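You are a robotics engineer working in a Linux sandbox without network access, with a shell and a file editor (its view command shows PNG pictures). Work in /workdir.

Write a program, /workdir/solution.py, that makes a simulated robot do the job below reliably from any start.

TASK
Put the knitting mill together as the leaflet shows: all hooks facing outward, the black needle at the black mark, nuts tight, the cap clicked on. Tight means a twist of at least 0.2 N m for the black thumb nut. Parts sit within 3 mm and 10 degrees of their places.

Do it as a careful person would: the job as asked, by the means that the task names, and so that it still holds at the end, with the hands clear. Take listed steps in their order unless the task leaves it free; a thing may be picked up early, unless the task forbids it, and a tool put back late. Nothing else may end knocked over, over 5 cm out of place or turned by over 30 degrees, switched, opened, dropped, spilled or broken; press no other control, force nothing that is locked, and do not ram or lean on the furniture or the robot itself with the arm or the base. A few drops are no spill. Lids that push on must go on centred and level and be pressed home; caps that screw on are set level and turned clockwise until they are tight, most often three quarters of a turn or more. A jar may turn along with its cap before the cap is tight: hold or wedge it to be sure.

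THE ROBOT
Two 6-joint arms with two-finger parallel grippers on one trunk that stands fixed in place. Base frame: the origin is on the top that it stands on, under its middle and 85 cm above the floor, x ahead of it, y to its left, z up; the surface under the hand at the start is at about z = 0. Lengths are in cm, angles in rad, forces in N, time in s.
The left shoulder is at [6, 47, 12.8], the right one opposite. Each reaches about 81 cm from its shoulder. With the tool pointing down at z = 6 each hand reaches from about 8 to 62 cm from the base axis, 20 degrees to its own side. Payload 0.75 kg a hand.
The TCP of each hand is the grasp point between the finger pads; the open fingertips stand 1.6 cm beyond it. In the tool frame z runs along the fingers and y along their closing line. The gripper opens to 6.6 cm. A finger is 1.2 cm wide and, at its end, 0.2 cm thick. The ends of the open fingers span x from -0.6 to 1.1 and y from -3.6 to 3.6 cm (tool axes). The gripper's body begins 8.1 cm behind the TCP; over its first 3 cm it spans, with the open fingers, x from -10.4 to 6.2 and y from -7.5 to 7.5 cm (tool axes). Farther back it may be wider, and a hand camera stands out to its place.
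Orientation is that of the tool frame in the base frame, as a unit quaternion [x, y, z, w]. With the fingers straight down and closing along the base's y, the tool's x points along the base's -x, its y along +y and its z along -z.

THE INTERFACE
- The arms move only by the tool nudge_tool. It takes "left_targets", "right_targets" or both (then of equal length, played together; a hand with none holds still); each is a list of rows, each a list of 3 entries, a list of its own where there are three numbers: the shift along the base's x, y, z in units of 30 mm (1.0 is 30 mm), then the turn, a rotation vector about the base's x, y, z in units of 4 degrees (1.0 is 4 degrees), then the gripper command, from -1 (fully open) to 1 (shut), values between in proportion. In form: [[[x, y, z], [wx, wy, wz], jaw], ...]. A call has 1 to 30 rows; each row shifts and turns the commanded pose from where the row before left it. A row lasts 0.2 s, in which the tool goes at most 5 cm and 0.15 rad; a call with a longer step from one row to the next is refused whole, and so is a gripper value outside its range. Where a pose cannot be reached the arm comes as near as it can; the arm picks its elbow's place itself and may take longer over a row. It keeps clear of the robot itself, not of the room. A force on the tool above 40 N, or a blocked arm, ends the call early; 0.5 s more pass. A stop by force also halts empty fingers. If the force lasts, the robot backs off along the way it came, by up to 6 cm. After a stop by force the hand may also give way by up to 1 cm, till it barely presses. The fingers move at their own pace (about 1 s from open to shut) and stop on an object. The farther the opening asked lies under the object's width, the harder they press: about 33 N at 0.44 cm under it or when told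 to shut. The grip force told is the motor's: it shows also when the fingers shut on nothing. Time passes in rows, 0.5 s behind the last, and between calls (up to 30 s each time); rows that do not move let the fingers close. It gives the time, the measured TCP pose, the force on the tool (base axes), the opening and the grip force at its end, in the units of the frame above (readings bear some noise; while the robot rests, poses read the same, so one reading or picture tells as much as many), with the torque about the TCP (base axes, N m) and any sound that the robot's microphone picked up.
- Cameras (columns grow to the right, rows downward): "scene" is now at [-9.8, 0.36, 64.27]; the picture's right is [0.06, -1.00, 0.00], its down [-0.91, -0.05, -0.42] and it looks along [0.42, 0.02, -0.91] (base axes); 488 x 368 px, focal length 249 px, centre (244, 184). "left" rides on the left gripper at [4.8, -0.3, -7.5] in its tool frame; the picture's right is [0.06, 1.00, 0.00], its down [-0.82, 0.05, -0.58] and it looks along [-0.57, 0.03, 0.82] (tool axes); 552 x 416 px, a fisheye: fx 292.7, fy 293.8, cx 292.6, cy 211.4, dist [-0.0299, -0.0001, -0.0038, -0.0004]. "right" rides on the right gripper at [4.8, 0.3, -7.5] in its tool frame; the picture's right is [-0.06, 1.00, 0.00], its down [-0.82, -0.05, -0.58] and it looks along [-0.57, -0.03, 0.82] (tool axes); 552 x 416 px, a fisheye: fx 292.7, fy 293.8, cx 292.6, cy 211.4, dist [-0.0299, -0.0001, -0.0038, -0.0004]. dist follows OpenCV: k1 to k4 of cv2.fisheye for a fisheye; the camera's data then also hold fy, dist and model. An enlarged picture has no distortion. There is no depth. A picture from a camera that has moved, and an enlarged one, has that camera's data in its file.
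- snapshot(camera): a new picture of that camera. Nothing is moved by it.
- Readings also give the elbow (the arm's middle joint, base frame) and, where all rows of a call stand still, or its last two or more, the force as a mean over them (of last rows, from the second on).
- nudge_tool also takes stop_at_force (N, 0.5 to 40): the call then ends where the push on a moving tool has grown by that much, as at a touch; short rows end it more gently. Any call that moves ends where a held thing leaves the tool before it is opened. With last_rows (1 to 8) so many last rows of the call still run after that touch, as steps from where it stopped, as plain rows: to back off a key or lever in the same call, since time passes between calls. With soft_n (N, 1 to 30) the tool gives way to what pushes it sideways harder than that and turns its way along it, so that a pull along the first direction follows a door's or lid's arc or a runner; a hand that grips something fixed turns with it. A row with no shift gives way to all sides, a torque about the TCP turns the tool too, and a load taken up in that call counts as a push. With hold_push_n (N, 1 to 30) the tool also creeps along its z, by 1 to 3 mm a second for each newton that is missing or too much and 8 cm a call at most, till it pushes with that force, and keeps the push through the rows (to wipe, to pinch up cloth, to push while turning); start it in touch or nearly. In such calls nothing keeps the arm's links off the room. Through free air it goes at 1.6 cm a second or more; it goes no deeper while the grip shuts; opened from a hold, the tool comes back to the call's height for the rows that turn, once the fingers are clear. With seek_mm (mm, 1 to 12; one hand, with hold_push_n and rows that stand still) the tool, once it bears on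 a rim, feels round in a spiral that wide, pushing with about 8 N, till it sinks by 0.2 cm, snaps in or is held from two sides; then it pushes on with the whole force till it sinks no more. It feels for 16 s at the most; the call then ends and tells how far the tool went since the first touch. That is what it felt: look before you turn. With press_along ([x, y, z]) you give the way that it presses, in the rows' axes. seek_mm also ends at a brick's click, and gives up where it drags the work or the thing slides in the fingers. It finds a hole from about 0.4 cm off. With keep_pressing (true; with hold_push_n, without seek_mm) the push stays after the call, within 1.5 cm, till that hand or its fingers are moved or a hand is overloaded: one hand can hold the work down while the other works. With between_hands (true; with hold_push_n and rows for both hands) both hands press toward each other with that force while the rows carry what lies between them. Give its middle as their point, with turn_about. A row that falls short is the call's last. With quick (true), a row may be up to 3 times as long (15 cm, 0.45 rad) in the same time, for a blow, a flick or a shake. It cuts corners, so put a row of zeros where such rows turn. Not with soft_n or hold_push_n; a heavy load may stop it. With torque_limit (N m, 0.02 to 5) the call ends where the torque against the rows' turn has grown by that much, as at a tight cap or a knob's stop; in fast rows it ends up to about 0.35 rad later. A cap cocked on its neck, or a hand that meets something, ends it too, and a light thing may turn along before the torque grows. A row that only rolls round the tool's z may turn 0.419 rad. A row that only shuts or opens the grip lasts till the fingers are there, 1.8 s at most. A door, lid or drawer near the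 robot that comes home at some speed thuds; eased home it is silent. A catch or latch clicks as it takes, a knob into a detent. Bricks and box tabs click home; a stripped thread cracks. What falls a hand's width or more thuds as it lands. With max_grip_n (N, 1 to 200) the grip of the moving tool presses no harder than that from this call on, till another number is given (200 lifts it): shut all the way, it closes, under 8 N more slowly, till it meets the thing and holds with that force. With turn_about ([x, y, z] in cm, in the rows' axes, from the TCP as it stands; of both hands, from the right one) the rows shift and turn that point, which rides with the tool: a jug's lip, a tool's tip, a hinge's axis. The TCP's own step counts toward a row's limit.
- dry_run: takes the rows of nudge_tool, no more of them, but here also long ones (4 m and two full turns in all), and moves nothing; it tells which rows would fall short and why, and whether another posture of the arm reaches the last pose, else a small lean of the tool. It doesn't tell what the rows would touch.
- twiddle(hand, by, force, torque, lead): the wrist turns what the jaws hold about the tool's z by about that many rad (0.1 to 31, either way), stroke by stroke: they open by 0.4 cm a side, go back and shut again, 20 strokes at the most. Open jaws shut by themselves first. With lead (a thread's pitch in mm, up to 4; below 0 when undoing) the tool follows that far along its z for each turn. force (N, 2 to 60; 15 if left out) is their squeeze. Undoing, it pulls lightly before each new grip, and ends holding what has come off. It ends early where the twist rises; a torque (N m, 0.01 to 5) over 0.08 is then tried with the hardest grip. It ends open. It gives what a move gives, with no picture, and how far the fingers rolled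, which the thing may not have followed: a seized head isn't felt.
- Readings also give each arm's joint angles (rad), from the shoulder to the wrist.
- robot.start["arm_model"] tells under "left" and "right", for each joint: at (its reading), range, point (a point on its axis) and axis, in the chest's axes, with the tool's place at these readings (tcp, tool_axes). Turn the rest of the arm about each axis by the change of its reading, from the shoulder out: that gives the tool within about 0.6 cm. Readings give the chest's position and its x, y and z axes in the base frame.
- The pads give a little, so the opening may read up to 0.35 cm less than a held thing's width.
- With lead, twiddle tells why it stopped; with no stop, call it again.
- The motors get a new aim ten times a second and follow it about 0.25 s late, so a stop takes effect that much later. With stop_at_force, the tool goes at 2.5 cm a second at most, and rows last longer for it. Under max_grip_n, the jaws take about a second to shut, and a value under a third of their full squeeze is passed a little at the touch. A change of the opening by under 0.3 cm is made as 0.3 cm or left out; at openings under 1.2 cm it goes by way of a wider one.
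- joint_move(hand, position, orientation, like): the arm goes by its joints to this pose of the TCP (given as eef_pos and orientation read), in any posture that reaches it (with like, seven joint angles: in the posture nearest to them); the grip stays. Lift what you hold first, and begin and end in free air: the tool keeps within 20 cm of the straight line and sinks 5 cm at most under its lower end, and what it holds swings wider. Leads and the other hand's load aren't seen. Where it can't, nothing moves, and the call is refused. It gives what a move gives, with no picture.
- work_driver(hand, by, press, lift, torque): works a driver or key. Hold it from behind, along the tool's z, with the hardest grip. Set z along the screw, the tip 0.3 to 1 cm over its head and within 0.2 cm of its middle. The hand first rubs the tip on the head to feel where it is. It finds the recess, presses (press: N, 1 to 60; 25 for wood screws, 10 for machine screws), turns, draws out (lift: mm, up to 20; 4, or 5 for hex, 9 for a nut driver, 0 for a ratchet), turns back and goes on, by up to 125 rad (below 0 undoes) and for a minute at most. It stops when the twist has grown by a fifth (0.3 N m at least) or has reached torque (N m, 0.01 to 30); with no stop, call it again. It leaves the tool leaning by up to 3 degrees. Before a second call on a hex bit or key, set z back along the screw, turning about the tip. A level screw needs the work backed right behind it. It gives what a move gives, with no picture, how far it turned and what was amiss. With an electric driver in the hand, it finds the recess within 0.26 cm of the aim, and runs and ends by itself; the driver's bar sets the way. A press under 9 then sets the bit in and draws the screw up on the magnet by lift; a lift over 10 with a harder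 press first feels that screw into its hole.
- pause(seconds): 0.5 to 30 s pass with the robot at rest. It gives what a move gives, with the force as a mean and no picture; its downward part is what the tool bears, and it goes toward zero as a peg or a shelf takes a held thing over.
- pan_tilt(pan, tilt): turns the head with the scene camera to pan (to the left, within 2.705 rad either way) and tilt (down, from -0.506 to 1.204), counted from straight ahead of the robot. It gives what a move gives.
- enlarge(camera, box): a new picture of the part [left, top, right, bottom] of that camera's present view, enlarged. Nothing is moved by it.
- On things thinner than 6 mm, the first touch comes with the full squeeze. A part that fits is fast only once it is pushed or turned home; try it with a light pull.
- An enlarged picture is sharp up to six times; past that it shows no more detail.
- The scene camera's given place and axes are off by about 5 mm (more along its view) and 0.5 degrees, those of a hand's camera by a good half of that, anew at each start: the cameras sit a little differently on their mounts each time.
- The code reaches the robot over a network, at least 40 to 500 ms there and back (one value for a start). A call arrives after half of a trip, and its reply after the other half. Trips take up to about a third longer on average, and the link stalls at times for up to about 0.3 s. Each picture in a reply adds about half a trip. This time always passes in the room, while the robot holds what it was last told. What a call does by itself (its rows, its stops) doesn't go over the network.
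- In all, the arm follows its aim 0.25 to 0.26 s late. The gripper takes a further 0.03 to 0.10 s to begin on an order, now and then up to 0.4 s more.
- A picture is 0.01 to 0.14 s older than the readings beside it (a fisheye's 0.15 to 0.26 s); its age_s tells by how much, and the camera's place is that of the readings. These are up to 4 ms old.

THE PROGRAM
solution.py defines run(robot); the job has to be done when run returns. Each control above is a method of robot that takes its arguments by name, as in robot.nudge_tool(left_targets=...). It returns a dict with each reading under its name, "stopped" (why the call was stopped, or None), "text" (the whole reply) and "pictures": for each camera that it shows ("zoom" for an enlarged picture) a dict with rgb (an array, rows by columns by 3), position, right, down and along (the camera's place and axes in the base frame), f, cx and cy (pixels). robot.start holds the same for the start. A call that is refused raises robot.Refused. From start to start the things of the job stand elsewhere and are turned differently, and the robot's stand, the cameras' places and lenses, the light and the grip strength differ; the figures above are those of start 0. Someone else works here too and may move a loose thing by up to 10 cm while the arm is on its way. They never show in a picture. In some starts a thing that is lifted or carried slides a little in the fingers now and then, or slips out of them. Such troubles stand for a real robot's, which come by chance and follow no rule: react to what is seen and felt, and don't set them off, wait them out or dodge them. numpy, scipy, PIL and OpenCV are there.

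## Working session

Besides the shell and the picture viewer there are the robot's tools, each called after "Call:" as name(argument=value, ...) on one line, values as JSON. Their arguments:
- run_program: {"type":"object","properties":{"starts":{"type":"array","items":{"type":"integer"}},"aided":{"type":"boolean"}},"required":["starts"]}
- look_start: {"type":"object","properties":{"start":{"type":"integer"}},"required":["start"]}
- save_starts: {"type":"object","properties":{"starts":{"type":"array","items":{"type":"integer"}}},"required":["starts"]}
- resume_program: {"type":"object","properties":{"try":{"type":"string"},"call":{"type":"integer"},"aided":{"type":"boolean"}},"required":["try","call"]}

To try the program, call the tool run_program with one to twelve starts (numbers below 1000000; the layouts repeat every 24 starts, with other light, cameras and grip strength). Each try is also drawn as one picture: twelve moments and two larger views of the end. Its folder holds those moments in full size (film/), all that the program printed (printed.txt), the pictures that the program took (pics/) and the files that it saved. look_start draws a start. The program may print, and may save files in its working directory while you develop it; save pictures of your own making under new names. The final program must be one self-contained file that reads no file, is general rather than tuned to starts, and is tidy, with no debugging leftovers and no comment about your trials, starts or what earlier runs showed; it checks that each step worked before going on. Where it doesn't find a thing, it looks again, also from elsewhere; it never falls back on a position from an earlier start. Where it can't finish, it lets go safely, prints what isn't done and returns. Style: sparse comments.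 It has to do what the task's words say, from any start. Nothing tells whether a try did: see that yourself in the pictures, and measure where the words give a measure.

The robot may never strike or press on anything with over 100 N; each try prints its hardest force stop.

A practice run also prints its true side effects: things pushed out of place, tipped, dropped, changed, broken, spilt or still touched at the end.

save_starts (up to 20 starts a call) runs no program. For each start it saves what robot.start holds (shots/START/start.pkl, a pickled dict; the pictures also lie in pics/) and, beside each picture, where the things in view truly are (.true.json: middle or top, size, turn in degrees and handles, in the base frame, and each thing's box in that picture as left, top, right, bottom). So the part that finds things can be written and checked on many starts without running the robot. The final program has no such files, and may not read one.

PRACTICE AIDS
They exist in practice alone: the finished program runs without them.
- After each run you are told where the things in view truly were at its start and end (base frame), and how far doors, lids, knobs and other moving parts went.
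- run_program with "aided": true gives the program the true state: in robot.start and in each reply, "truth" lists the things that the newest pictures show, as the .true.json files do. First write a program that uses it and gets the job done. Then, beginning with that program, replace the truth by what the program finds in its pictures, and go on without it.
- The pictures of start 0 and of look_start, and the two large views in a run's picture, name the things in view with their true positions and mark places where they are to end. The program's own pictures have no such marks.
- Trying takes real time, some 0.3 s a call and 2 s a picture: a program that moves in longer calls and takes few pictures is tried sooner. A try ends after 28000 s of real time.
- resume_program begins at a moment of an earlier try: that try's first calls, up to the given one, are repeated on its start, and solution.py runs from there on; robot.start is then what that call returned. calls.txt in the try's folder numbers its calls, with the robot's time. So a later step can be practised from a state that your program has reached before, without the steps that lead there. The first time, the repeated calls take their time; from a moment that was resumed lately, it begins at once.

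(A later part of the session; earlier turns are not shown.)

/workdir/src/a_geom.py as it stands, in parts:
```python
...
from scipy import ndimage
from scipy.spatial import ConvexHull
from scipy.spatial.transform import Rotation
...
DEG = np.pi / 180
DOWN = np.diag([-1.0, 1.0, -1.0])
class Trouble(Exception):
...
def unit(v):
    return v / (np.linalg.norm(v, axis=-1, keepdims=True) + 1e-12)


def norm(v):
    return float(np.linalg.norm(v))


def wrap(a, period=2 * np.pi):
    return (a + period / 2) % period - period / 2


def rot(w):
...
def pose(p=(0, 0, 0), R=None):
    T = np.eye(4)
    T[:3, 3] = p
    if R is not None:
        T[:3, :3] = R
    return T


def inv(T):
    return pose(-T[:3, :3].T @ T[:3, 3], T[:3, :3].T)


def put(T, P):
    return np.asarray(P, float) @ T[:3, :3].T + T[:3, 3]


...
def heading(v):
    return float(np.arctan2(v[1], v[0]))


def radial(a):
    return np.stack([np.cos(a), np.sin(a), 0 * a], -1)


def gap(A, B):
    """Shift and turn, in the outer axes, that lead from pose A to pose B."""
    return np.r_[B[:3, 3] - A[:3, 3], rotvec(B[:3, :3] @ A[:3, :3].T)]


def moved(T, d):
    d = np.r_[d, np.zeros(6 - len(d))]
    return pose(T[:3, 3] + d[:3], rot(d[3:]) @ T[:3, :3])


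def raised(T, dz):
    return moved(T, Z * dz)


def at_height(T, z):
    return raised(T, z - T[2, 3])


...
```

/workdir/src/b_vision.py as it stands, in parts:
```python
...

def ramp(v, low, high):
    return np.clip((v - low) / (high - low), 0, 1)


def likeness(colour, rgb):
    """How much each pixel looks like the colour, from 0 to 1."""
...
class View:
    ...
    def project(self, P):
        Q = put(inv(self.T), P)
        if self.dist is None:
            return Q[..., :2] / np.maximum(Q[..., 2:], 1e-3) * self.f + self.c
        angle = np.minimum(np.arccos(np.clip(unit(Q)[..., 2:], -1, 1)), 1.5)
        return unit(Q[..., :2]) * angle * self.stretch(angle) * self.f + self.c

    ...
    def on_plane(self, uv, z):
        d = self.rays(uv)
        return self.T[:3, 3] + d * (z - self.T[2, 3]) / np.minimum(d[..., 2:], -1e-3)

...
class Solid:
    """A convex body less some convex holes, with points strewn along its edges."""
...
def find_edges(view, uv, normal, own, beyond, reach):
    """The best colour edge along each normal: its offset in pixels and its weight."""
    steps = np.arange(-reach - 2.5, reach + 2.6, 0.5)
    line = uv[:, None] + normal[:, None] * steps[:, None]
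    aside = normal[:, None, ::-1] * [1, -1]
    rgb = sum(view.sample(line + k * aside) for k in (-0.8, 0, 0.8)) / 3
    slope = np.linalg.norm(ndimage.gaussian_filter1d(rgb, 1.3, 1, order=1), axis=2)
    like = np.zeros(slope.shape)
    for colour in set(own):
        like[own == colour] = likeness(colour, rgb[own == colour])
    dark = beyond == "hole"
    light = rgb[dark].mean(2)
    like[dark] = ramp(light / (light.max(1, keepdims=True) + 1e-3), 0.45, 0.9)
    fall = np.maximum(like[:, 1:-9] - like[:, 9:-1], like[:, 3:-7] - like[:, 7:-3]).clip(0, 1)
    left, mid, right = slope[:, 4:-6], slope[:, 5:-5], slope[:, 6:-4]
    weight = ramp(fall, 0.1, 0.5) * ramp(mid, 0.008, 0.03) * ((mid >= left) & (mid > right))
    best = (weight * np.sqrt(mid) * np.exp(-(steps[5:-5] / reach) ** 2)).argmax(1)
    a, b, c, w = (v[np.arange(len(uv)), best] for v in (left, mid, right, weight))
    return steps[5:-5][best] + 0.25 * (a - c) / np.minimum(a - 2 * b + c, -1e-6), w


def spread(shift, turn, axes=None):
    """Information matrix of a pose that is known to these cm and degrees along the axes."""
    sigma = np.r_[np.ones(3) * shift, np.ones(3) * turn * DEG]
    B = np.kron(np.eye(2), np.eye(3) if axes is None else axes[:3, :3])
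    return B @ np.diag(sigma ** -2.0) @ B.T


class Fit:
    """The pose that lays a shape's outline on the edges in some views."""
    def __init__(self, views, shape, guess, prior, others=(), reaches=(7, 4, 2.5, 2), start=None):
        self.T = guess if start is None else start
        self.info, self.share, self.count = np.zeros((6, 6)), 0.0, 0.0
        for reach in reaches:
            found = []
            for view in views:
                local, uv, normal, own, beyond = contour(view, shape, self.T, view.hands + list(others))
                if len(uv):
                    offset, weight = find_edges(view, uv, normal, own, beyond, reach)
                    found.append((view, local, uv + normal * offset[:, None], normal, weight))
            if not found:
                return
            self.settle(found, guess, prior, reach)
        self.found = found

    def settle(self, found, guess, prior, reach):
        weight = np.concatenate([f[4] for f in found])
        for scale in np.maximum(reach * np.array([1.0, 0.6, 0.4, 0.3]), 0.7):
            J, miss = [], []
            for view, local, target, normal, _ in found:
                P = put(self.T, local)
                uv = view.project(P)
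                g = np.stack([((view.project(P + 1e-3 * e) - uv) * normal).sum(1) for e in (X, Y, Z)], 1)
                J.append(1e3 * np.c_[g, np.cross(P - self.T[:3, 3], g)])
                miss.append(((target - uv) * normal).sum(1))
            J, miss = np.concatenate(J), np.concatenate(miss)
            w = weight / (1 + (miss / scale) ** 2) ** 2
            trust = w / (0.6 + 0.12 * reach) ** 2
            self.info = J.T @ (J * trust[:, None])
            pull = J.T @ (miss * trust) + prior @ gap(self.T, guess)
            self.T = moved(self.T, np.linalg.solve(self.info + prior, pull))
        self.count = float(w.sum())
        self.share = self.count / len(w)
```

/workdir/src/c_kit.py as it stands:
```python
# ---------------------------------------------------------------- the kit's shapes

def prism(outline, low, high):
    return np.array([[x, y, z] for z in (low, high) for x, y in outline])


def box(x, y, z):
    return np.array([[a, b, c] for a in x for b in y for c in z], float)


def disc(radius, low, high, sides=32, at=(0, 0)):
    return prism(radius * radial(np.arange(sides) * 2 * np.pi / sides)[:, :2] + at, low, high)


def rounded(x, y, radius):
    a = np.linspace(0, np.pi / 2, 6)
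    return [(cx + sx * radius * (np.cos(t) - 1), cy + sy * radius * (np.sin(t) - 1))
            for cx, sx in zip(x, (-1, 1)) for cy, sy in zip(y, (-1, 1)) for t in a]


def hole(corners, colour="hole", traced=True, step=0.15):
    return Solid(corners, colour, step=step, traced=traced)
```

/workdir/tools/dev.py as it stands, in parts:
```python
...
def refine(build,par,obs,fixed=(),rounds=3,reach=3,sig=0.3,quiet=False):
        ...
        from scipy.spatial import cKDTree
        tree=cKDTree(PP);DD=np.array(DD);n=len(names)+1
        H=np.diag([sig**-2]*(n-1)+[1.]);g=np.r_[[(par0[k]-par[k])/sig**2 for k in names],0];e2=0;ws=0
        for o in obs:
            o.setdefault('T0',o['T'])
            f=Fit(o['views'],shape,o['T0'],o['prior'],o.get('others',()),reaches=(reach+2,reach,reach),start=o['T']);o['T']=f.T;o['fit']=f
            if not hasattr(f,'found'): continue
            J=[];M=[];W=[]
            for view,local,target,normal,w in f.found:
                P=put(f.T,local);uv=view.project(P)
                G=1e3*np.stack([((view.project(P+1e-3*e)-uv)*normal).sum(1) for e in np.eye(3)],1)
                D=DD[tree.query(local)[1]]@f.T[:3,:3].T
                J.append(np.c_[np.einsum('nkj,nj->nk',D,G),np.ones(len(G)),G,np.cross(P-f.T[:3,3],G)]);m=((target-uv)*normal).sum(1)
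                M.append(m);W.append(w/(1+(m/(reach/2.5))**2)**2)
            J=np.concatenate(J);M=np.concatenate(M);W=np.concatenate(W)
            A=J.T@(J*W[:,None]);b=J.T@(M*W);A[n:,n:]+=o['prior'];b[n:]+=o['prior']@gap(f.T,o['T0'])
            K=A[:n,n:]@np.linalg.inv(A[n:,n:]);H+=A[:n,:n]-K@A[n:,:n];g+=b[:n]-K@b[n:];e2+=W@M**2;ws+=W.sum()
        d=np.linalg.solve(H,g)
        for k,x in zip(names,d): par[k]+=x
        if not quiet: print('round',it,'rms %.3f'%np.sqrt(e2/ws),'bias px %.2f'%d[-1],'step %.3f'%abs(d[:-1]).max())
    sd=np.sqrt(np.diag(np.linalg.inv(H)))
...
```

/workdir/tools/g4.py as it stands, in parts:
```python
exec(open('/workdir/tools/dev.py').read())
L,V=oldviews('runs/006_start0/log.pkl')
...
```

View /workdir/tmp/m.png

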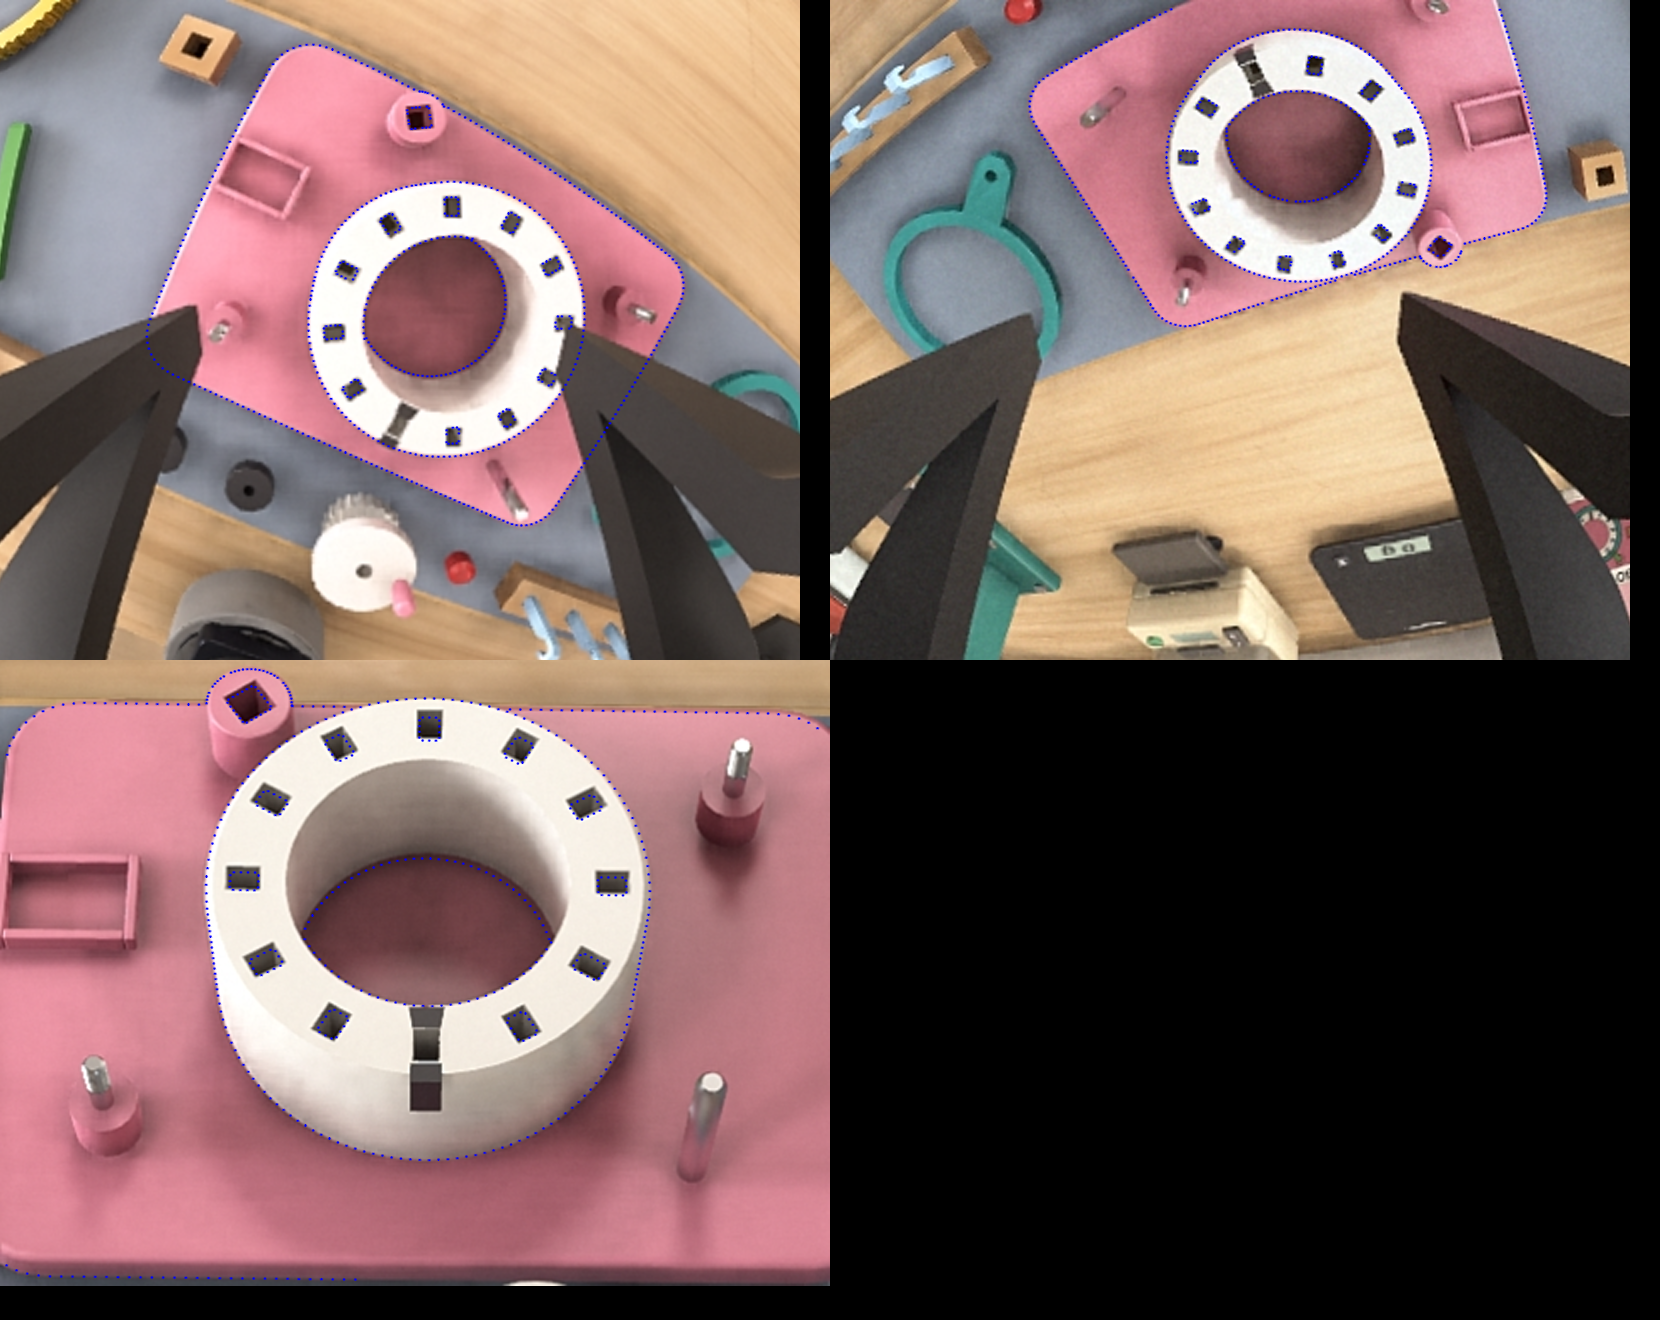

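```bash
cd /workdir; python3 - <<'EOF'
s=open('src/b_vision.py').read()
s=s.replace('''    """The best colour edge along each normal: its offset in pixels and its weight."""''','''    """The best colour edge along each normal: its offset in pixels, weight and contrast."""''')
s=s.replace('''    a, b, c, w = (v[np.arange(len(uv)), best] for v in (left, mid, right, weight))
    return steps[5:-5][best] + 0.25 * (a - c) / np.minimum(a - 2 * b + c, -1e-6), w
''','''    light = np.log(rgb.mean(2) + 0.05)
    a, b, c, w, contrast = (v[np.arange(len(uv)), best]
                            for v in (left, mid, right, weight, light[:, 1:-9] - light[:, 9:-1]))
    return steps[5:-5][best] + 0.25 * (a - c) / np.minimum(a - 2 * b + c, -1e-6), w, contrast
''')
s=s.replace('''                    offset, weight = find_edges(view, uv, normal, own, beyond, reach)
                    found.append((view, local, uv + normal * offset[:, None], normal, weight))
''','''                    offset, weight, contrast = find_edges(view, uv, normal, own, beyond, reach)
                    found.append((view, local, uv + normal * offset[:, None], normal, weight, contrast))
''')
s=s.replace('''        self.info, self.share, self.count = np.zeros((6, 6)), 0.0, 0.0
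''','''        self.info, self.share, self.count, self.bloom = np.zeros((6, 6)), 0.0, 0.0, BLOOM
''')
i=s.index('    def settle(')
s=s[:i]+'''    def settle(self, found, guess, prior, reach):
        weight, contrast = (np.concatenate([f[k] for f in found]) for k in (4, 5))
        for scale in np.maximum(reach * np.array([1.0, 0.6, 0.4, 0.3]), 0.7):
            J, miss = [], []
            for view, local, target, normal, _, _ in found:
                P = put(self.T, local)
                uv = view.project(P)
                g = np.stack([((view.project(P + 1e-3 * e) - uv) * normal).sum(1) for e in (X, Y, Z)], 1)
                J.append(1e3 * np.c_[g, np.cross(P - self.T[:3, 3], g)])
                miss.append(((target - uv) * normal).sum(1))
            J, miss = np.c_[np.concatenate(J), contrast], np.concatenate(miss) - self.bloom * contrast
            w = weight / (1 + (miss / scale) ** 2) ** 2
            trust = w / (0.6 + 0.12 * reach) ** 2
            H = J.T @ (J * trust[:, None])
            H[6, 6] += 25
            self.info = H[:6, :6] - np.outer(H[6, :6], H[6, :6]) / H[6, 6]
            H[:6, :6] += prior
            pull = J.T @ (miss * trust) + np.r_[prior @ gap(self.T, guess), 25 * (BLOOM - self.bloom)]
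            step = np.linalg.solve(H, pull)
            self.T, self.bloom = moved(self.T, step[:6]), self.bloom + step[6]
        self.count = float(w.sum())
        self.share = self.count / len(w)


'''
s=s.replace('''

def ramp(''','''BLOOM = 0.4  # pixels by which the brighter side spreads over an edge, per unit of contrast


def ramp(''',1)
open('src/b_vision.py','w').write(s)
s=open('tools/dev.py').read()
s=s.replace("for view,local,target,normal,w in f.found:","for view,local,target,normal,w,con in f.found:").replace("np.ones(len(G)),G","con,G")
open('tools/dev.py','w').write(s)
EOF
cat >> src/c_kit.py <<'EOF'
SLOTS = [pose(4.8 * radial(k * 30 * DEG) + 7.1 * Z, rot(Z * k * 30 * DEG)) for k in range(12)]
MARKED = 6
MILL = [
    Solid(disc(5.75, 2.3, 7.1, 48), "white", step=0.2, holes=[
        hole(disc(3.6, 2.3, 7.1, 48), "white"),
        *(hole(put(T, box((-0.45, 0.45), (-0.35, 0.35), (-3, 0))), traced=k != MARKED)
          for k, T in enumerate(SLOTS))]),
    Solid(prism(rounded((-8.75, 8.75), (-12.1, 12.1), 2.0), 1.0, 2.3), "pink", step=0.2),
]


EOF
cat > src/d_arm.py <<'EOF'
# ---------------------------------------------------------------- the arms

OPEN = 6.6
FRICTION = np.array([3, 20, 7, 5, 6, 5]) * 1e-3  # rad by which a moving joint trails its command


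class Arm:
    """One arm, moved in true poses.

    It learns two things as it works: how far the joints, the shoulder and the
    camera truly lie from their readings, and how far the joints trail their commands.
    """

    def __init__(self, robot, side):
        self.robot, self.side = robot, side
        start = robot.start
        model, chest = start["arm_model"][side], np.array(start["chest position"])
        self.joints = [i for i, axis in enumerate(model["axis"]) if any(axis)]
        self.axes = unit(np.array(model["axis"])[self.joints])
        self.points = np.array(model["point"])[self.joints] + chest
        self.zero = np.array(model["at"])[self.joints]
        self.limits = np.array(model["range"])[self.joints] + [0.06, -0.06]
        self.limits[2, 0] = 0.42
        self.tip = pose(model["tcp"] + chest, Rotation.from_matrix(np.transpose(model["tool_axes"])).as_matrix())
        self.sign = np.sign(self.points[0, 1])
        self.note(start)
        self.lens = inv(self.read) @ View(start["pictures"][side]).T
        self.jaw = OPEN
        # joint offsets, give under load, shoulder's place, camera's shift and turn
        self.errors = np.zeros(21)
        self.error_prior = np.diag(np.r_[np.full(6, 3 * DEG), np.array([1, 1, 2, 8, 4, 1]) * 1e-3,
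                                         0.8, 0.8, 0.25, np.full(3, 0.3), np.full(3, 0.4 * DEG)] ** -2.0)
        self.sightings = []
        # command's offset, sag under load, friction, friction under load, local rest
        self.lag = np.r_[np.zeros(12), FRICTION, np.zeros(12)]
        self.lag_cov = np.diag(np.r_[np.zeros(6), np.array([0, 1.5, 3, 6, 6, 0]) * 1e-3, FRICTION / 2,
                                     np.array([0, 1.5, 1.5, 0, 0, 0]) * 1e-3, np.full(6, 3e-3)] ** 2)
        self.anchor()

    def note(self, reply):
        self.reply = reply
        self.read = pose(reply[self.side + "_eef_pos"],
                         Rotation.from_quat(reply[self.side + "_orientation"]).as_matrix())
        self.q = self.solve(self.read, np.array(reply[self.side + "_joint angles"])[self.joints])
        self.width = reply[self.side + "_grip_width"]

    def anchor(self):
        """Starts the record of the command anew, after a call that has moved it on its own."""
        self.command, self.aim = self.read, self.q
        self.lag[:6] = self.lag_cov[:6] = self.lag_cov[:, :6] = 0
        self.lag_cov[:6, :6] = np.linalg.inv(spread(0.6, 0.7))

    def chain(self, q):
        """The tool's pose, its Jacobian and a rough gravity torque at each joint."""
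        T, axes, points = np.eye(4), [], []
        for axis, point, angle in zip(self.axes, self.points, q - self.zero):
            axes.append(T[:3, :3] @ axis)
            points.append(put(T, point))
            R = rot(axis * angle)
            T = T @ pose(point - R @ point, R)
        T, axes, points = T @ self.tip, np.array(axes), np.array(points)
        mass = np.array([0, 0, 0.7, 0.6, 0.3, 0.8])
        lever = np.array([mass[j:] @ (points[j:] - points[j]) for j in range(6)])
        load = (np.cross(lever, -0.1 * Z) * axes).sum(1)
        return T, np.r_[np.cross(axes, T[:3, 3] - points).T, axes.T], load

    def solve(self, T, q):
        for _ in range(40):
            now, J, _ = self.chain(q)
            step = np.linalg.lstsq(J, gap(now, T), rcond=None)[0]
            q = q + step / max(1, abs(step).max() / 0.4)
            if abs(step).max() < 1e-4:
                return q
        return None

    def bent(self, q):
        return q + self.errors[:6] + self.errors[6:12] * (self.chain(q)[2] - [0, 5, 3, 0, 0, 0])

    def true(self, q=None):
        return moved(self.chain(self.bent(self.q if q is None else q))[0], self.errors[12:15])

    def mount(self):
        return moved(self.lens, self.errors[15:])

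    def angles(self, T, near=None):
        """The readings at which the tool truly is at T, or None if that is out of reach."""
        if near is None:
            across = T[:2, 3] - self.points[0, :2]
            waist = heading(across) * self.axes[0, 2]
            near = np.array([waist, 0, 1.5, 0, 1.6, 0])
            turned = self.chain(near)[0]
            near[5] = heading(turned[:3, :3].T @ T[:3, 0]) * (self.chain(near)[1][3:, 5] @ turned[:3, 2])
        goal = self.solve(moved(T, -self.errors[12:15]), near)
        if goal is None:
            return None
        q = 2 * goal - self.bent(goal)
        q = wrap(q + goal - self.bent(q))
        return q if (q > self.limits[:, 0]).all() and (q < self.limits[:, 1]).all() else None

    def reaches(self, *poses):
        return all(self.angles(T) is not None for T in poses)

    def trail(self, q, way):
        _, J, load = self.chain(q)
        return np.c_[np.linalg.inv(J), np.diag(load), np.diag(way),
                     np.diag(way * (abs(load) - 5)), np.eye(6)]

    def path(self, targets, speed):
        qs, T0 = [self.q], self.true()
        for T1 in targets:
            q0, q1 = qs[-1], self.angles(T1)
            if q1 is None:
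                raise Trouble(f"the {self.side} hand cannot reach {T1[:3, 3].round(1)}")
            turn = abs(q1 - q0)
            count = int(max(norm(gap(T0, T1)[:3]) / speed, (turn[5] + turn[0]) / 0.1 if turn[5] > 0.3 else 0,
                            norm(gap(T0, T1)[3:]) / 0.1, turn[:5].max() / 0.13)) + 1
            for s in np.arange(1, count + 1) / count:
                blend = q0 + s * (q1 - q0)
                T = pose(T0[:3, 3] + s * (T1[:3, 3] - T0[:3, 3]), self.true(blend)[:3, :3])
                q = self.angles(T, blend)
                qs.append(blend if q is None else q)
            T0 = T1
        return qs

    def row(self, d=np.zeros(6)):
        return [(d[:3] / 3).tolist(), (d[3:] / (4 * DEG)).tolist(), float(np.clip(1 - 2 * self.jaw / OPEN, -1, 1))]

    def send(self, rows, **options):
        for i in range(0, len(rows), 30):
            self.note(self.robot.nudge_tool(**{self.side + "_targets": rows[i:i + 30]}, **options))
            if self.reply["stopped"] or "as far as" in self.reply["text"]:
                self.anchor()
                return False
        return True

    def go(self, *targets, speed=3.0, free=True, still=1, **options):
        """Moves along straight lines; tells whether the call ran through."""
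        qs = self.path(targets, speed)
        centre = self.trail(self.q, np.zeros(6)) @ self.lag
        band = self.trail(self.q, np.ones(6)) @ self.lag - centre
        way = np.clip((self.aim - self.q - centre) / np.maximum(band, 1e-3), -1, 1)
        rows, edge, driven = [], self.q, np.zeros(6, bool)
        for q in qs[1:]:
            going = abs(q - edge) > 5e-4
            way, edge, driven = np.where(going, np.sign(q - edge), way), np.where(going, q, edge), driven | going
            self.aim = q + self.trail(q, way) @ self.lag
            T = self.chain(self.aim)[0]
            d = gap(self.command, T)
            parts = int(max(norm(d[:3]) / 4.9, norm(d[3:]) / 0.148)) + 1
            rows += [self.row(d / parts)] * parts
            self.command = T
        before = self.q
        if not self.send(rows + [self.row()] * still, **options):
            return False
        if free:
            self.learn_lag(self.trail(self.q, way)[driven], (self.aim - self.q)[driven], norm(self.q[:5] - before[:5]))
        return True

    def learn_lag(self, H, seen, travel):
        self.lag_cov[24:, 24:] += np.eye(6) * (0.7e-3 ** 2 + 4e-3 ** 2 * min(travel, 1))
        gain = self.lag_cov @ H.T @ np.linalg.inv(H @ self.lag_cov @ H.T + np.eye(len(H)) * 1.2e-3 ** 2)
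        self.lag = self.lag + gain @ (seen - H @ self.lag)
        self.lag_cov = self.lag_cov - gain @ H @ self.lag_cov

    def settle(self, T, within=0.06, tries=4, point=(0, 0, 0)):
        """Goes to T and corrects until a point of the tool is near enough to its place."""
        for _ in range(tries):
            self.go(T)
            miss = put(self.true(), point) - put(T, point)
            if norm(miss * [1, 1, 0.5]) < within:
                break
        return miss

    def grip(self, width, force=None):
        self.jaw = width
        self.send([self.row()] * 2, **({} if force is None else {"max_grip_n": force}))
        return self.width

    def look(self, around=None, zoom=2.0):
        """A picture from the hand's camera, enlarged about a point if one is given."""
        if around is None:
            view = View(self.robot.snapshot(camera=self.side)["pictures"][self.side])
            self.read = view.T @ inv(self.lens)
        else:
            whole = View(self.robot.start["pictures"][self.side])
            whole.T = self.true() @ self.mount()
            half = whole.size / zoom / 2
            middle = np.clip(whole.project(around), half, whole.size - half)
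            corners = np.r_[middle - half, middle + half].round().astype(int).tolist()
            view = View(self.robot.enlarge(camera=self.side, box=corners)["pictures"]["zoom"])
            self.read = moved(self.read, view.T[:3, 3] - (self.read @ self.lens)[:3, 3])
        self.q = self.solve(self.read, self.q)
        view.q, view.crop, view.width = self.q, inv(self.read @ self.lens) @ view.T, self.width
        return self.place(view)

    def place(self, view):
        view.tool = self.true(view.q)
        view.T = view.tool @ self.mount() @ view.crop
        view.hands = []
        return view

    def calibrate(self, view, fit, mill):
        """Takes in where a picture showed the mill, and refits the arm's errors to all such pictures."""
        cov = np.linalg.inv(fit.info + spread(5, 20))
        lever = np.eye(6)
        lever[:3, 3:] = np.cross(np.eye(3), fit.T[:3, 3] - view.T[:3, 3]).T
        cov += lever @ np.linalg.inv(spread(0.02, 0.06)) @ lever.T
        self.sightings.append((view.q, view.crop @ inv(view.T) @ fit.T, np.linalg.inv(cov)))
        for _ in range(3):
            H, pull = self.error_prior.copy(), -self.error_prior @ self.errors
            for q, seen, info in self.sightings:
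                tool, joints, _ = self.chain(self.bent(q))
                tool = moved(tool, self.errors[12:15])
                eye = tool @ self.mount()
                there = eye @ seen
                R, J = tool[:3, :3], joints.copy()
                J[:3] += np.cross(joints[3:].T, there[:3, 3] - tool[:3, 3]).T
                J = np.c_[J, J * (self.chain(q)[2] - [0, 5, 3, 0, 0, 0]), np.eye(6, 3), np.r_[R, 0 * R],
                          np.r_[np.cross(R.T, there[:3, 3] - eye[:3, 3]).T, R]]
                miss = gap(there, mill)
                info = info / (1 + miss @ info @ miss / 30)
                H, pull = H + J.T @ info @ J, pull + J.T @ info @ miss
            self.errors = self.errors + np.linalg.solve(H, pull)
        self.place(view)


EOF
cat > src/e_find.py <<'EOF'
# ---------------------------------------------------------------- finding things

def blobs(mask, least):
    labels, count = ndimage.label(mask)
    found = [np.argwhere(labels[s] == i + 1)[:, ::-1] + (s[1].start, s[0].start)
             for i, s in enumerate(ndimage.find_objects(labels))]
    return sorted((b for b in found if len(b) >= least), key=len, reverse=True)


def circle(P):
    fit = np.linalg.lstsq(np.c_[2 * P[:, :2], np.ones(len(P))], (P[:, :2] ** 2).sum(1), rcond=None)[0]
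    return fit[:2], float(np.sqrt(abs(fit[2] + fit[:2] @ fit[:2])))


def spot_drum(view, yaw):
    """The mill's pose from the slots in a view, turned by less than 15 degrees from yaw."""
    light = cv2.GaussianBlur(view.rgb.min(2), (0, 0), 0.7)
    top = SLOTS[0][2, 3]
    best = []
    for level in np.percentile(light, 98.5) * np.array([0.85, 0.75, 0.65]):
        white = (light > level) & (likeness("white", view.rgb) > 0.2)
        for ring in blobs(white, 400)[:5]:
            mask = np.zeros_like(white)
            mask[ring[:, 1], ring[:, 0]] = True
            spots = []
            for b in blobs(ndimage.binary_fill_holes(mask) & ~mask, 6):
                size = np.ptp(view.on_plane(b, top), axis=0).max()
                if 0.3 < size < 1.4 and light[b[:, 1], b[:, 0]].mean() < 0.8 * level:
                    spots.append(b.mean(0))
            while len(spots) > max(5, len(best)):
                P = view.on_plane(np.array(spots), top)
                middle, radius = circle(P)
                off = abs(np.linalg.norm(P[:, :2] - middle, axis=1) - radius)
                if off.max() < 0.25 and 4 < radius < 5.7:
                    best = spots
                    break
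                spots.pop(off.argmax())
    if not best:
        return None
    P = view.on_plane(np.array(best), top)
    middle = circle(P)[0]
    angles = np.arctan2(*(P[:, :2] - middle).T[::-1]) - yaw
    twist = np.angle(np.exp(12j * angles).sum()) / 12
    slots = np.array([SLOTS[k % 12][:3, 3] for k in np.round((angles - twist) / (30 * DEG)).astype(int)])
    guess = pose([*middle, 0], rot(Z * (yaw + twist)))
    prior = np.linalg.cholesky(spread(2, 5)).T * 0.3
    d = least_squares(lambda d: np.r_[(view.project(put(moved(guess, d), slots)) - best).ravel(), prior @ d],
                      np.zeros(6), loss="soft_l1", f_scale=0.3).x
    return moved(guess, d)


EOF
sed -i 's/^from scipy.spatial import ConvexHull/from scipy.optimize import least_squares\nfrom scipy.spatial import ConvexHull/' src/a_geom.py
cat > exp/log.py <<'EOF'
import pickle, time
np.set_printoptions(precision=2, suppress=True, linewidth=200)
def hand(p,yaw=0,lean=0,side=0): return pose(p,rot(Z*yaw*DEG)@rot(X*side*DEG)@rot(-Y*lean*DEG)@DOWN)
SAVED=[]
def keep(v,tag,**k):
    d=dict(v.__dict__);d['rgb']=(v.rgb*255).round().astype(np.uint8);d['hands']=[];d['tag']=tag;d.update(k);SAVED.append(d);return v
def dump(extra=None): pickle.dump((SAVED,extra),open('views.pkl','wb'))
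EOF
cat src/[a-e]_*.py exp/log.py - > solution.py <<'EOF'
def run(robot):
    L,R=Arm(robot,'left'),Arm(robot,'right')
    M=pose([24,0,0])
    def go(a,T,**k):
        a.go(T,still=2,**k);print(a.side,a.reply['t'],T[:3,3],'miss mm/deg',gap(T,a.true())*np.r_[[10]*3,[57.3]*3],a.reply['stopped'])
    def cal(a,first=False):
        v=a.look();g=spot_drum(v,0) if first else M
        if g is None: g=M
        f=Fit([v],MILL,g,spread(1,3),reaches=(4,2.5,2) if first else (7,4,2.5,2))
        keep(v,'cal',side=a.side,fit=f.T,info=f.info)
        e=gap(M,f.T)
        if f.count>100: a.calibrate(v,f,M)
        print('  cal share %.2f n %d bloom %.2f'%(f.share,f.count,f.bloom),'pre-err mm/deg',e*np.r_[[10]*3,[57.3]*3])
    def zoom(a,P,z,tag): keep(a.look(np.array(P,float),z),tag,side=a.side)
    try:
      R.go(raised(R.true(),6));R.go(hand([28,-32,34]))
      for a in (L,R):
        s=a.sign
        def H(p,yaw=0,lean=0,side=0): return hand([p[0],s*p[1],p[2]],s*yaw,lean,s*side)
        go(a,H([24,12,24],-90))
        for i,T in enumerate((H([24,7,21],-90),H([22,4,18],0,0,-10),H([27,4,17],-160),H([20,2,14],40,10),H([24,6,15],-90,-10),H([14,24,17],-60,20),H([34,22,15],-115,25),H([12,12,16],-40,15),H([10,31,15],-65,25))):
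            go(a,T);cal(a,i<3)
        print(a.errors[:6]/DEG,a.errors[6:12]/DEG,a.errors[12:18],a.errors[18:]/DEG)
        go(a,H([40,20,16],-90))
        for w in (6.6,4.5,2.5,1.0,0):
            a.grip(w);keep(a.look(),'finger',side=a.side);print(w,a.width)
            if w in (2.5,0): zoom(a,put(a.true(),[0,0,0.5]),3,'fingerzoom')
        a.grip(6.6)
        for T,Ps in ((H([22,4,16],0),[([27,3*s,6],2.5),([29,-8.4,5] if s<0 else [31,5,5],4)]),(H([24,8,14],-90),[([24,2*s,6],2.5),([19,8.4,5] if s>0 else [18,-7,5],4),([26,10,2.6] if s>0 else [29,-8.4,5],4)]),(H([27,6,15],-150),[([24,0,6],2),([19,8.4,5] if s>0 else [18,-7,5],4),([26,10,2.6] if s>0 else [29,-8.4,5],4)]),(H([16,14,10],-50,20),[([24,0,5],2),([19,8.4,5] if s>0 else [18,-7,5],4),([26,10,2.6] if s>0 else [29,-8.4,5],4)]),(H([36,13,9],-120,20),[([24,0,5],2),([31,5,5] if s>0 else [29,-8.4,5],4)])):
            go(a,at_height(T,max(T[2,3],15)));go(a,T);cal(a)
            for P,z in Ps: zoom(a,P,z,'mill')
            go(a,raised(T,2.5))
        print(a.errors[:6]/DEG,a.errors[6:12]/DEG,a.errors[12:18],a.errors[18:]/DEG)
        print('lag',a.lag[:6],a.lag[6:].reshape(4,6)*1000)
        go(a,H([26,32,25]))
    finally:
      dump({a.side:(a.errors,a.sightings,a.lens) for a in (L,R)})
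EOF
```

```text
(no output)
```

Call:
run_program(starts=[0])

```text
start 0: the program crashed; ended at 0 s after 0 calls; force stops 0; side effects: none; picture: runs/008_start0/film.png
truly, at the start (base frame, cm): yellow gear ring middle [32.4, 31.1, 1.4], turned -71.0 degrees; teal clamp ring middle [24.8, -24.0, 1.4], turned -50.0 degrees; black hook needle middle [11.0, 21.4, 4.5], turned -180.0 degrees; blue hook needle middle [11.0, 17.8, 4.5], turned -180.0 degrees; blue hook needle middle [11.0, 14.2, 4.5], turned -180.0 degrees; blue hook needle middle [11.0, -14.2, 4.5], turned -180.0 degrees; blue hook needle middle [11.0, -17.8, 4.5], turned -180.0 degrees; blue hook needle middle [11.0, -21.4, 4.5], turned -180.0 degrees; blue hook needle middle [11.0, -25.0, 4.5], turned -180.0 degrees; blue hook needle middle [11.0, -28.6, 4.5], turned -180.0 degrees; blue hook needle middle [11.0, -32.2, 4.5], turned -180.0 degrees; blue hook needle middle [11.0, 32.2, 4.5], turned -180.0 degrees; blue hook needle middle [11.0, 28.6, 4.5], turned -180.0 degrees; blue hook needle middle [11.0, 25.0, 4.5], turned -180.0 degrees; white crank wheel middle [10.9, -2.8, 4.2], turned -90.0 degrees; green yarn guide middle [19.4, 24.0, 1.5], turned -78.0 degrees
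truly, at the end (base frame, cm): yellow gear ring middle [32.4, 31.1, 1.4], turned -71.0 degrees; teal clamp ring middle [24.8, -24.0, 1.4], turned -50.0 degrees; black hook needle middle [11.0, 21.4, 4.5], turned -180.0 degrees; blue hook needle middle [11.0, 17.8, 4.5], turned -180.0 degrees; blue hook needle middle [11.0, 14.2, 4.5], turned -180.0 degrees; blue hook needle middle [11.0, -14.2, 4.5], turned -180.0 degrees; blue hook needle middle [11.0, -17.8, 4.5], turned -180.0 degrees; blue hook needle middle [11.0, -21.4, 4.5], turned -180.0 degrees; blue hook needle middle [11.0, -25.0, 4.5], turned -180.0 degrees; blue hook needle middle [11.0, -28.6, 4.5], turned -180.0 degrees; blue hook needle middle [11.0, -32.2, 4.5], turned -180.0 degrees; blue hook needle middle [11.0, 32.2, 4.5], turned -180.0 degrees; blue hook needle middle [11.0, 28.6, 4.5], turned -180.0 degrees; blue hook needle middle [11.0, 25.0, 4.5], turned -180.0 degrees; white crank wheel middle [10.9, -2.8, 4.2], turned -90.0 degrees; green yarn guide middle [19.4, 24.0, 1.5], turned -78.0 degrees
Traceback (most recent call last):
  File "solution.py", line 663, in run
    R.go(raised(R.true(),6));R.go(hand([28,-32,34]))
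    ~~~~^^^^^^^^^^^^^^^^^^^^
  File "solution.py", line 501, in go
    qs = self.path(targets, speed)
  File "solution.py", line 476, in path
    raise Trouble(f"the {self.side} hand cannot reach {T1[:3, 3].round(1)}")
<run_path>.Trouble: the right hand cannot reach [ 39.8 -46.9  38.5]
```

```bash
cd /workdir; sed -i 's/+ \[0.06, -0.06\]/+ [0.04, -0.04]/' src/d_arm.py; sed -i 's/+ \[0.06, -0.06\]/+ [0.04, -0.04]/; s/R.go(raised(R.true(),6));R.go(hand(\[28,-32,34\]))/R.go(raised(R.true(),5));R.go(hand([28,-32,34]))/' solution.py
cat > tools/mock.py <<'EOF'
"""kinematic stand-in for the robot: catches crashes and unreachable poses, no real pictures"""
import runpy,pickle,sys,copy,os
import numpy as np
G=runpy.run_path('/workdir/solution.py')
pose,moved,gap,Rotation=G['pose'],G['moved'],G['gap'],G['Rotation']
class Mock:
    class Refused(Exception): pass
    def __init__(s,n=0):
        s.start=pickle.load(open(f'/workdir/shots/{n}/start.pkl','rb'));s.r=dict(s.start)
        s.a={h:G['Arm'](s,h) for h in('left','right')};s.C={h:a.read for h,a in s.a.items()};s.q={h:a.q for h,a in s.a.items()};s.t=0
    def nudge_tool(s,**k):
        r=dict(s.r);r['text']=''
        for h,a in s.a.items():
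            rows=k.get(h+'_targets',[]);assert len(rows)<=30
            for row in rows:
                d=np.r_[np.array(row[0])*3,np.radians(row[1])*4];assert np.linalg.norm(d[:3])<=5 and np.linalg.norm(d[3:])<=.15
                s.C[h]=moved(s.C[h],d);qc=a.solve(s.C[h],s.q[h]);b=np.array([3,22,7,5,6,5])*1e-3;qc=qc+np.array([0,8,14,0,-5,0])*1e-3
                s.q[h]=np.clip(s.q[h],qc-b,qc+b);r[h+'_grip_width']=(1-row[2])*3.3;s.t+=.2
            T=a.chain(s.q[h])[0];r[h+'_eef_pos']=T[:3,3].tolist();r[h+'_orientation']=Rotation.from_matrix(T[:3,:3]).as_quat().tolist();r[h+'_joint angles']=np.insert(s.q[h],2,0).tolist()
        s.t+=.7;r['t']=round(s.t,1);s.r=r;return r
    def pic(s,camera):
        p=dict(s.start['pictures'][camera])
        if camera in s.a:
            a=s.a[camera];T=a.chain(s.q[camera])[0]@a.lens;p.update(position=T[:3,3],right=T[:3,0],down=T[:3,1],along=T[:3,2])
        return p
    def snapshot(s,camera): return {'pictures':{camera:s.pic(camera)}}
    def enlarge(s,camera,box): return {'pictures':{'zoom':s.pic(camera)}}
    def pan_tilt(s,**k): return s.r
os.makedirs('/workdir/tmp/mock',exist_ok=True);os.chdir('/workdir/tmp/mock')
G['run'](Mock())
EOF
python3 tools/mock.py 2>&1 | grep -v "cal share" | tail -40
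```

```text
 [ 0.29 -4.39 -3.46 -0.06  3.75 -0.55]]
left 118.8 [26. 32. 25.] miss mm/deg [ 0.38 -0.27  0.1   0.01  0.03 -0.02] None
right 123.1 [ 24. -12.  24.] miss mm/deg [-1.55 -0.48  0.55  0.12 -0.04 -0.01] None
right 124.6 [24. -7. 21.] miss mm/deg [-0.04 -0.14  0.47  0.07 -0.01 -0.02] None
right 129.1 [22. -4. 18.] miss mm/deg [ 0.19 -0.47  1.16  0.09 -0.13 -0.02] None
right 136.9 [27. -4. 17.] miss mm/deg [-0.13 -0.14  0.41  0.04 -0.02  0.05] None
right 146.7 [20. -2. 14.] miss mm/deg [-0.01 -0.06 -0.17 -0.02  0.01  0.03] None
right 153.0 [24. -6. 15.] miss mm/deg [-0.21 -0.17  0.   -0.02  0.01  0.  ] None
right 155.9 [ 14. -24.  17.] miss mm/deg [-0.31  0.61 -0.21 -0.18  0.05 -0.01] None
right 162.6 [ 34. -22.  15.] miss mm/deg [-0.28 -0.75 -0.23 -0.06  0.04 -0.09] None
right 171.6 [ 12. -12.  16.] miss mm/deg [-0.04  0.46 -0.17 -0.01  0.01  0.08] None
right 174.1 [ 10. -31.  15.] miss mm/deg [-0.18  0.36  0.32  0.01  0.01  0.01] None
[0. 0. 0. 0. 0. 0.] [0. 0. 0. 0. 0. 0.] [0. 0. 0. 0. 0. 0.] [0. 0. 0.]
right 179.6 [ 40. -20.  16.] miss mm/deg [-0.25 -0.51  1.09  0.08 -0.07 -0.01] None
6.6 6.6
4.5 4.5
2.5 2.5
1.0 0.9999999999999998
0 0.0
right 192.7 [22. -4. 16.] miss mm/deg [ 0.06  0.08  0.29  0.05 -0.02 -0.02] None
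right 194.0 [22. -4. 16.] miss mm/deg [ 0.02  0.05  0.1   0.02 -0.01 -0.01] None
right 195.3 [22.  -4.  18.5] miss mm/deg [ 0.02  0.06  0.    0.   -0.   -0.01] None
right 200.0 [24. -8. 15.] miss mm/deg [-0.09 -0.17 -0.19 -0.04  0.01  0.01] None
right 201.3 [24. -8. 14.] miss mm/deg [-0.02 -0.05 -0.18 -0.03  0.01  0.01] None
right 202.6 [24.  -8.  16.5] miss mm/deg [ 0.04  0.08  0.12  0.02 -0.01  0.01] None
right 206.1 [27. -6. 15.] miss mm/deg [-0.01  0.01  0.19  0.03 -0.01 -0.  ] None
right 207.4 [27. -6. 15.] miss mm/deg [ 0.01  0.01  0.05  0.01 -0.   -0.  ] None
right 208.7 [27.  -6.  17.5] miss mm/deg [ 0.03  0.05  0.01  0.   -0.   -0.  ] None
right 214.6 [ 16. -14.  15.] miss mm/deg [-0.04 -0.02 -0.28 -0.04  0.02  0.01] None
right 216.1 [ 16. -14.  10.] miss mm/deg [-0.12 -0.38 -0.89 -0.15  0.04  0.01] None
right 217.4 [ 16.  -14.   12.5] miss mm/deg [ 0.03  0.12  0.38  0.07 -0.02  0.  ] None
right 224.1 [ 36. -13.  15.] miss mm/deg [ 0.07 -0.04  0.32  0.   -0.03 -0.04] None
right 225.8 [ 36. -13.   9.] miss mm/deg [-0.15 -0.16 -0.08 -0.02  0.02  0.  ] None
right 227.1 [ 36.  -13.   11.5] miss mm/deg [ 0.02  0.01  0.01 -0.   -0.   -0.01] None
[0. 0. 0. 0. 0. 0.] [0. 0. 0. 0. 0. 0.] [0. 0. 0. 0. 0. 0.] [0. 0. 0.]
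lag [-0.01  0.01  0.04  0.    0.    0.  ] [[ 0.   -0.35 -2.47 -0.04  0.08  0.  ]
 [ 2.99 22.36  7.04  5.01  5.98  5.04]
 [ 0.   -0.12  0.19  0.    0.    0.  ]
 [-0.02 -4.73 -2.83 -0.51  3.99  0.14]]
right 232.8 [ 26. -32.  25.] miss mm/deg [ 0.27  0.23  0.01 -0.01  0.02  0.01] None
```

Call:
run_program(starts=[0])

```text
start 0: the program ran to its end; ended at 264 s after 142 calls; force stops 0; side effects: none; picture: runs/009_start0/film.png
truly, at the start (base frame, cm): yellow gear ring middle [32.4, 31.1, 1.4], turned -71.0 degrees; teal clamp ring middle [24.8, -24.0, 1.4], turned -50.0 degrees; black hook needle middle [11.0, 21.4, 4.5], turned -180.0 degrees; blue hook needle middle [11.0, 17.8, 4.5], turned -180.0 degrees; blue hook needle middle [11.0, 14.2, 4.5], turned -180.0 degrees; blue hook needle middle [11.0, -14.2, 4.5], turned -180.0 degrees; blue hook needle middle [11.0, -17.8, 4.5], turned -180.0 degrees; blue hook needle middle [11.0, -21.4, 4.5], turned -180.0 degrees; blue hook needle middle [11.0, -25.0, 4.5], turned -180.0 degrees; blue hook needle middle [11.0, -28.6, 4.5], turned -180.0 degrees; blue hook needle middle [11.0, -32.2, 4.5], turned -180.0 degrees; blue hook needle middle [11.0, 32.2, 4.5], turned -180.0 degrees; blue hook needle middle [11.0, 28.6, 4.5], turned -180.0 degrees; blue hook needle middle [11.0, 25.0, 4.5], turned -180.0 degrees; white crank wheel middle [10.9, -2.8, 4.2], turned -90.0 degrees; green yarn guide middle [19.4, 24.0, 1.5], turned -78.0 degrees
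truly, at the end (base frame, cm): yellow gear ring middle [32.4, 31.1, 1.4], turned -71.0 degrees; teal clamp ring middle [24.8, -24.0, 1.4], turned -50.0 degrees; black hook needle middle [11.0, 21.4, 4.5], turned -180.0 degrees; blue hook needle middle [11.0, 17.8, 4.5], turned -180.0 degrees; blue hook needle middle [11.0, 14.2, 4.5], turned -180.0 degrees; blue hook needle middle [11.0, -14.2, 4.5], turned -180.0 degrees; blue hook needle middle [11.0, -17.8, 4.5], turned -180.0 degrees; blue hook needle middle [11.0, -21.4, 4.5], turned -180.0 degrees; blue hook needle middle [11.0, -25.0, 4.5], turned -180.0 degrees; blue hook needle middle [11.0, -28.6, 4.5], turned -180.0 degrees; blue hook needle middle [11.0, -32.2, 4.5], turned -180.0 degrees; blue hook needle middle [11.0, 32.2, 4.5], turned -180.0 degrees; blue hook needle middle [11.0, 28.6, 4.5], turned -180.0 degrees; blue hook needle middle [11.0, 25.0, 4.5], turned -180.0 degrees; white crank wheel middle [10.9, -2.8, 4.2], turned -90.0 degrees; green yarn guide middle [19.4, 24.0, 1.5], turned -78.0 degrees
27  4.39  0.81  0.3  -0.22] None
  cal share 0.54 n 134 bloom 0.37 pre-err mm/deg [ 0.21 -1.06  0.66 -0.01  0.06  0.18]
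[-0.1   0.57 -0.62 -0.34  1.44  0.36] [ 0.   -0.03 -0.05  0.07  0.04  0.  ] [ 0.06  0.06  0.02  0.08 -0.07 -0.15] [-0.15 -0.31  0.02]
right 198.5 [ 40. -20.  16.] miss mm/deg [ 0.96 -0.46 -0.58  0.37  0.19  0.25] None
6.6 6.6
4.5 4.5
2.5 2.5
1.0 1.0
0 0.0
right 216.8 [22. -4. 16.] miss mm/deg [ 3.56 -1.4   0.38 -1.01 -1.39 -0.21] None
right 218.1 [22. -4. 16.] miss mm/deg [-2.14  1.62 -2.68 -0.09  0.1   0.16] None
  cal share 0.45 n 377 bloom 0.19 pre-err mm/deg [-0.29 -0.01 -1.14 -0.04  0.26 -0.01]
right 220.5 [22.  -4.  18.5] miss mm/deg [-1.33 -0.26 -1.88 -0.21  0.31  0.02] None
right 225.3 [24. -8. 15.] miss mm/deg [-0.   -0.02 -0.92  1.18  0.54 -0.04] None
right 226.6 [24. -8. 14.] miss mm/deg [ 0.41 -1.41  1.21  0.45  0.13 -0.04] None
  cal share 0.39 n 312 bloom 0.18 pre-err mm/deg [ 0.4  -0.36  0.45 -0.16 -0.38  0.03]
right 229.3 [24.  -8.  16.5] miss mm/deg [ 1.07  0.35 -0.37 -0.2   0.14 -0.08] None
right 232.8 [27. -6. 15.] miss mm/deg [-1.36 -0.56  1.73 -0.29  0.6  -0.2 ] None
right 234.2 [27. -6. 15.] miss mm/deg [-0.35 -0.16  1.83 -0.27  0.24  0.15] None
  cal share 0.41 n 321 bloom 0.29 pre-err mm/deg [-0.2  -0.3   0.45 -0.36  0.15 -0.06]
right 236.8 [27.  -6.  17.5] miss mm/deg [ 0.21  1.47 -1.49  0.02  0.29 -0.08] None
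right 242.8 [ 16. -14.  15.] miss mm/deg [ 0.09 -0.58 -0.99  0.48 -0.64  0.12] None
right 244.3 [ 16. -14.  10.] miss mm/deg [-1.42 -0.51 -2.24 -0.38 -0.07  0.46] None
  cal share 0.41 n 195 bloom 0.34 pre-err mm/deg [-0.76  0.08 -0.35  0.07  0.25  0.4 ]
right 247.2 [ 16.  -14.   12.5] miss mm/deg [-0.23  0.48  1.38  0.16  0.11 -0.13] None
right 254.0 [ 36. -13.  15.] miss mm/deg [ 2.32 -1.81 -0.25 -0.03  0.53 -0.24] None
right 255.5 [ 36. -13.   9.] miss mm/deg [ 0.89 -0.27 -0.07 -0.04 -0.02 -0.21] None
  cal share 0.46 n 206 bloom 0.40 pre-err mm/deg [-0.55 -0.68  0.7   0.16  0.21  0.12]
right 258.0 [ 36.  -13.   11.5] miss mm/deg [-0.54 -0.8  -0.64 -0.08 -0.01  0.54] None
[-0.11  0.53 -0.67 -0.32  1.47  0.36] [ 0.   -0.04 -0.04  0.17  0.09  0.  ] [ 0.05  0.07  0.04  0.09 -0.07 -0.07] [-0.13 -0.34  0.02]
lag [ 0.21 -0.42 -0.6  -0.02  0.02 -0.01] [[  0.    -4.36  -1.58   4.77   1.19   0.  ]
 [  0.68  18.25   7.71   3.36   2.88   3.01]
 [  0.     0.23  -0.18   0.     0.     0.  ]
 [ 14.04   9.48   0.98 -10.1  -20.84   2.38]]
right 263.8 [ 26. -32.  25.] miss mm/deg [ 2.3  -0.85 -1.22 -1.18 -1.09 -0.05] None
```

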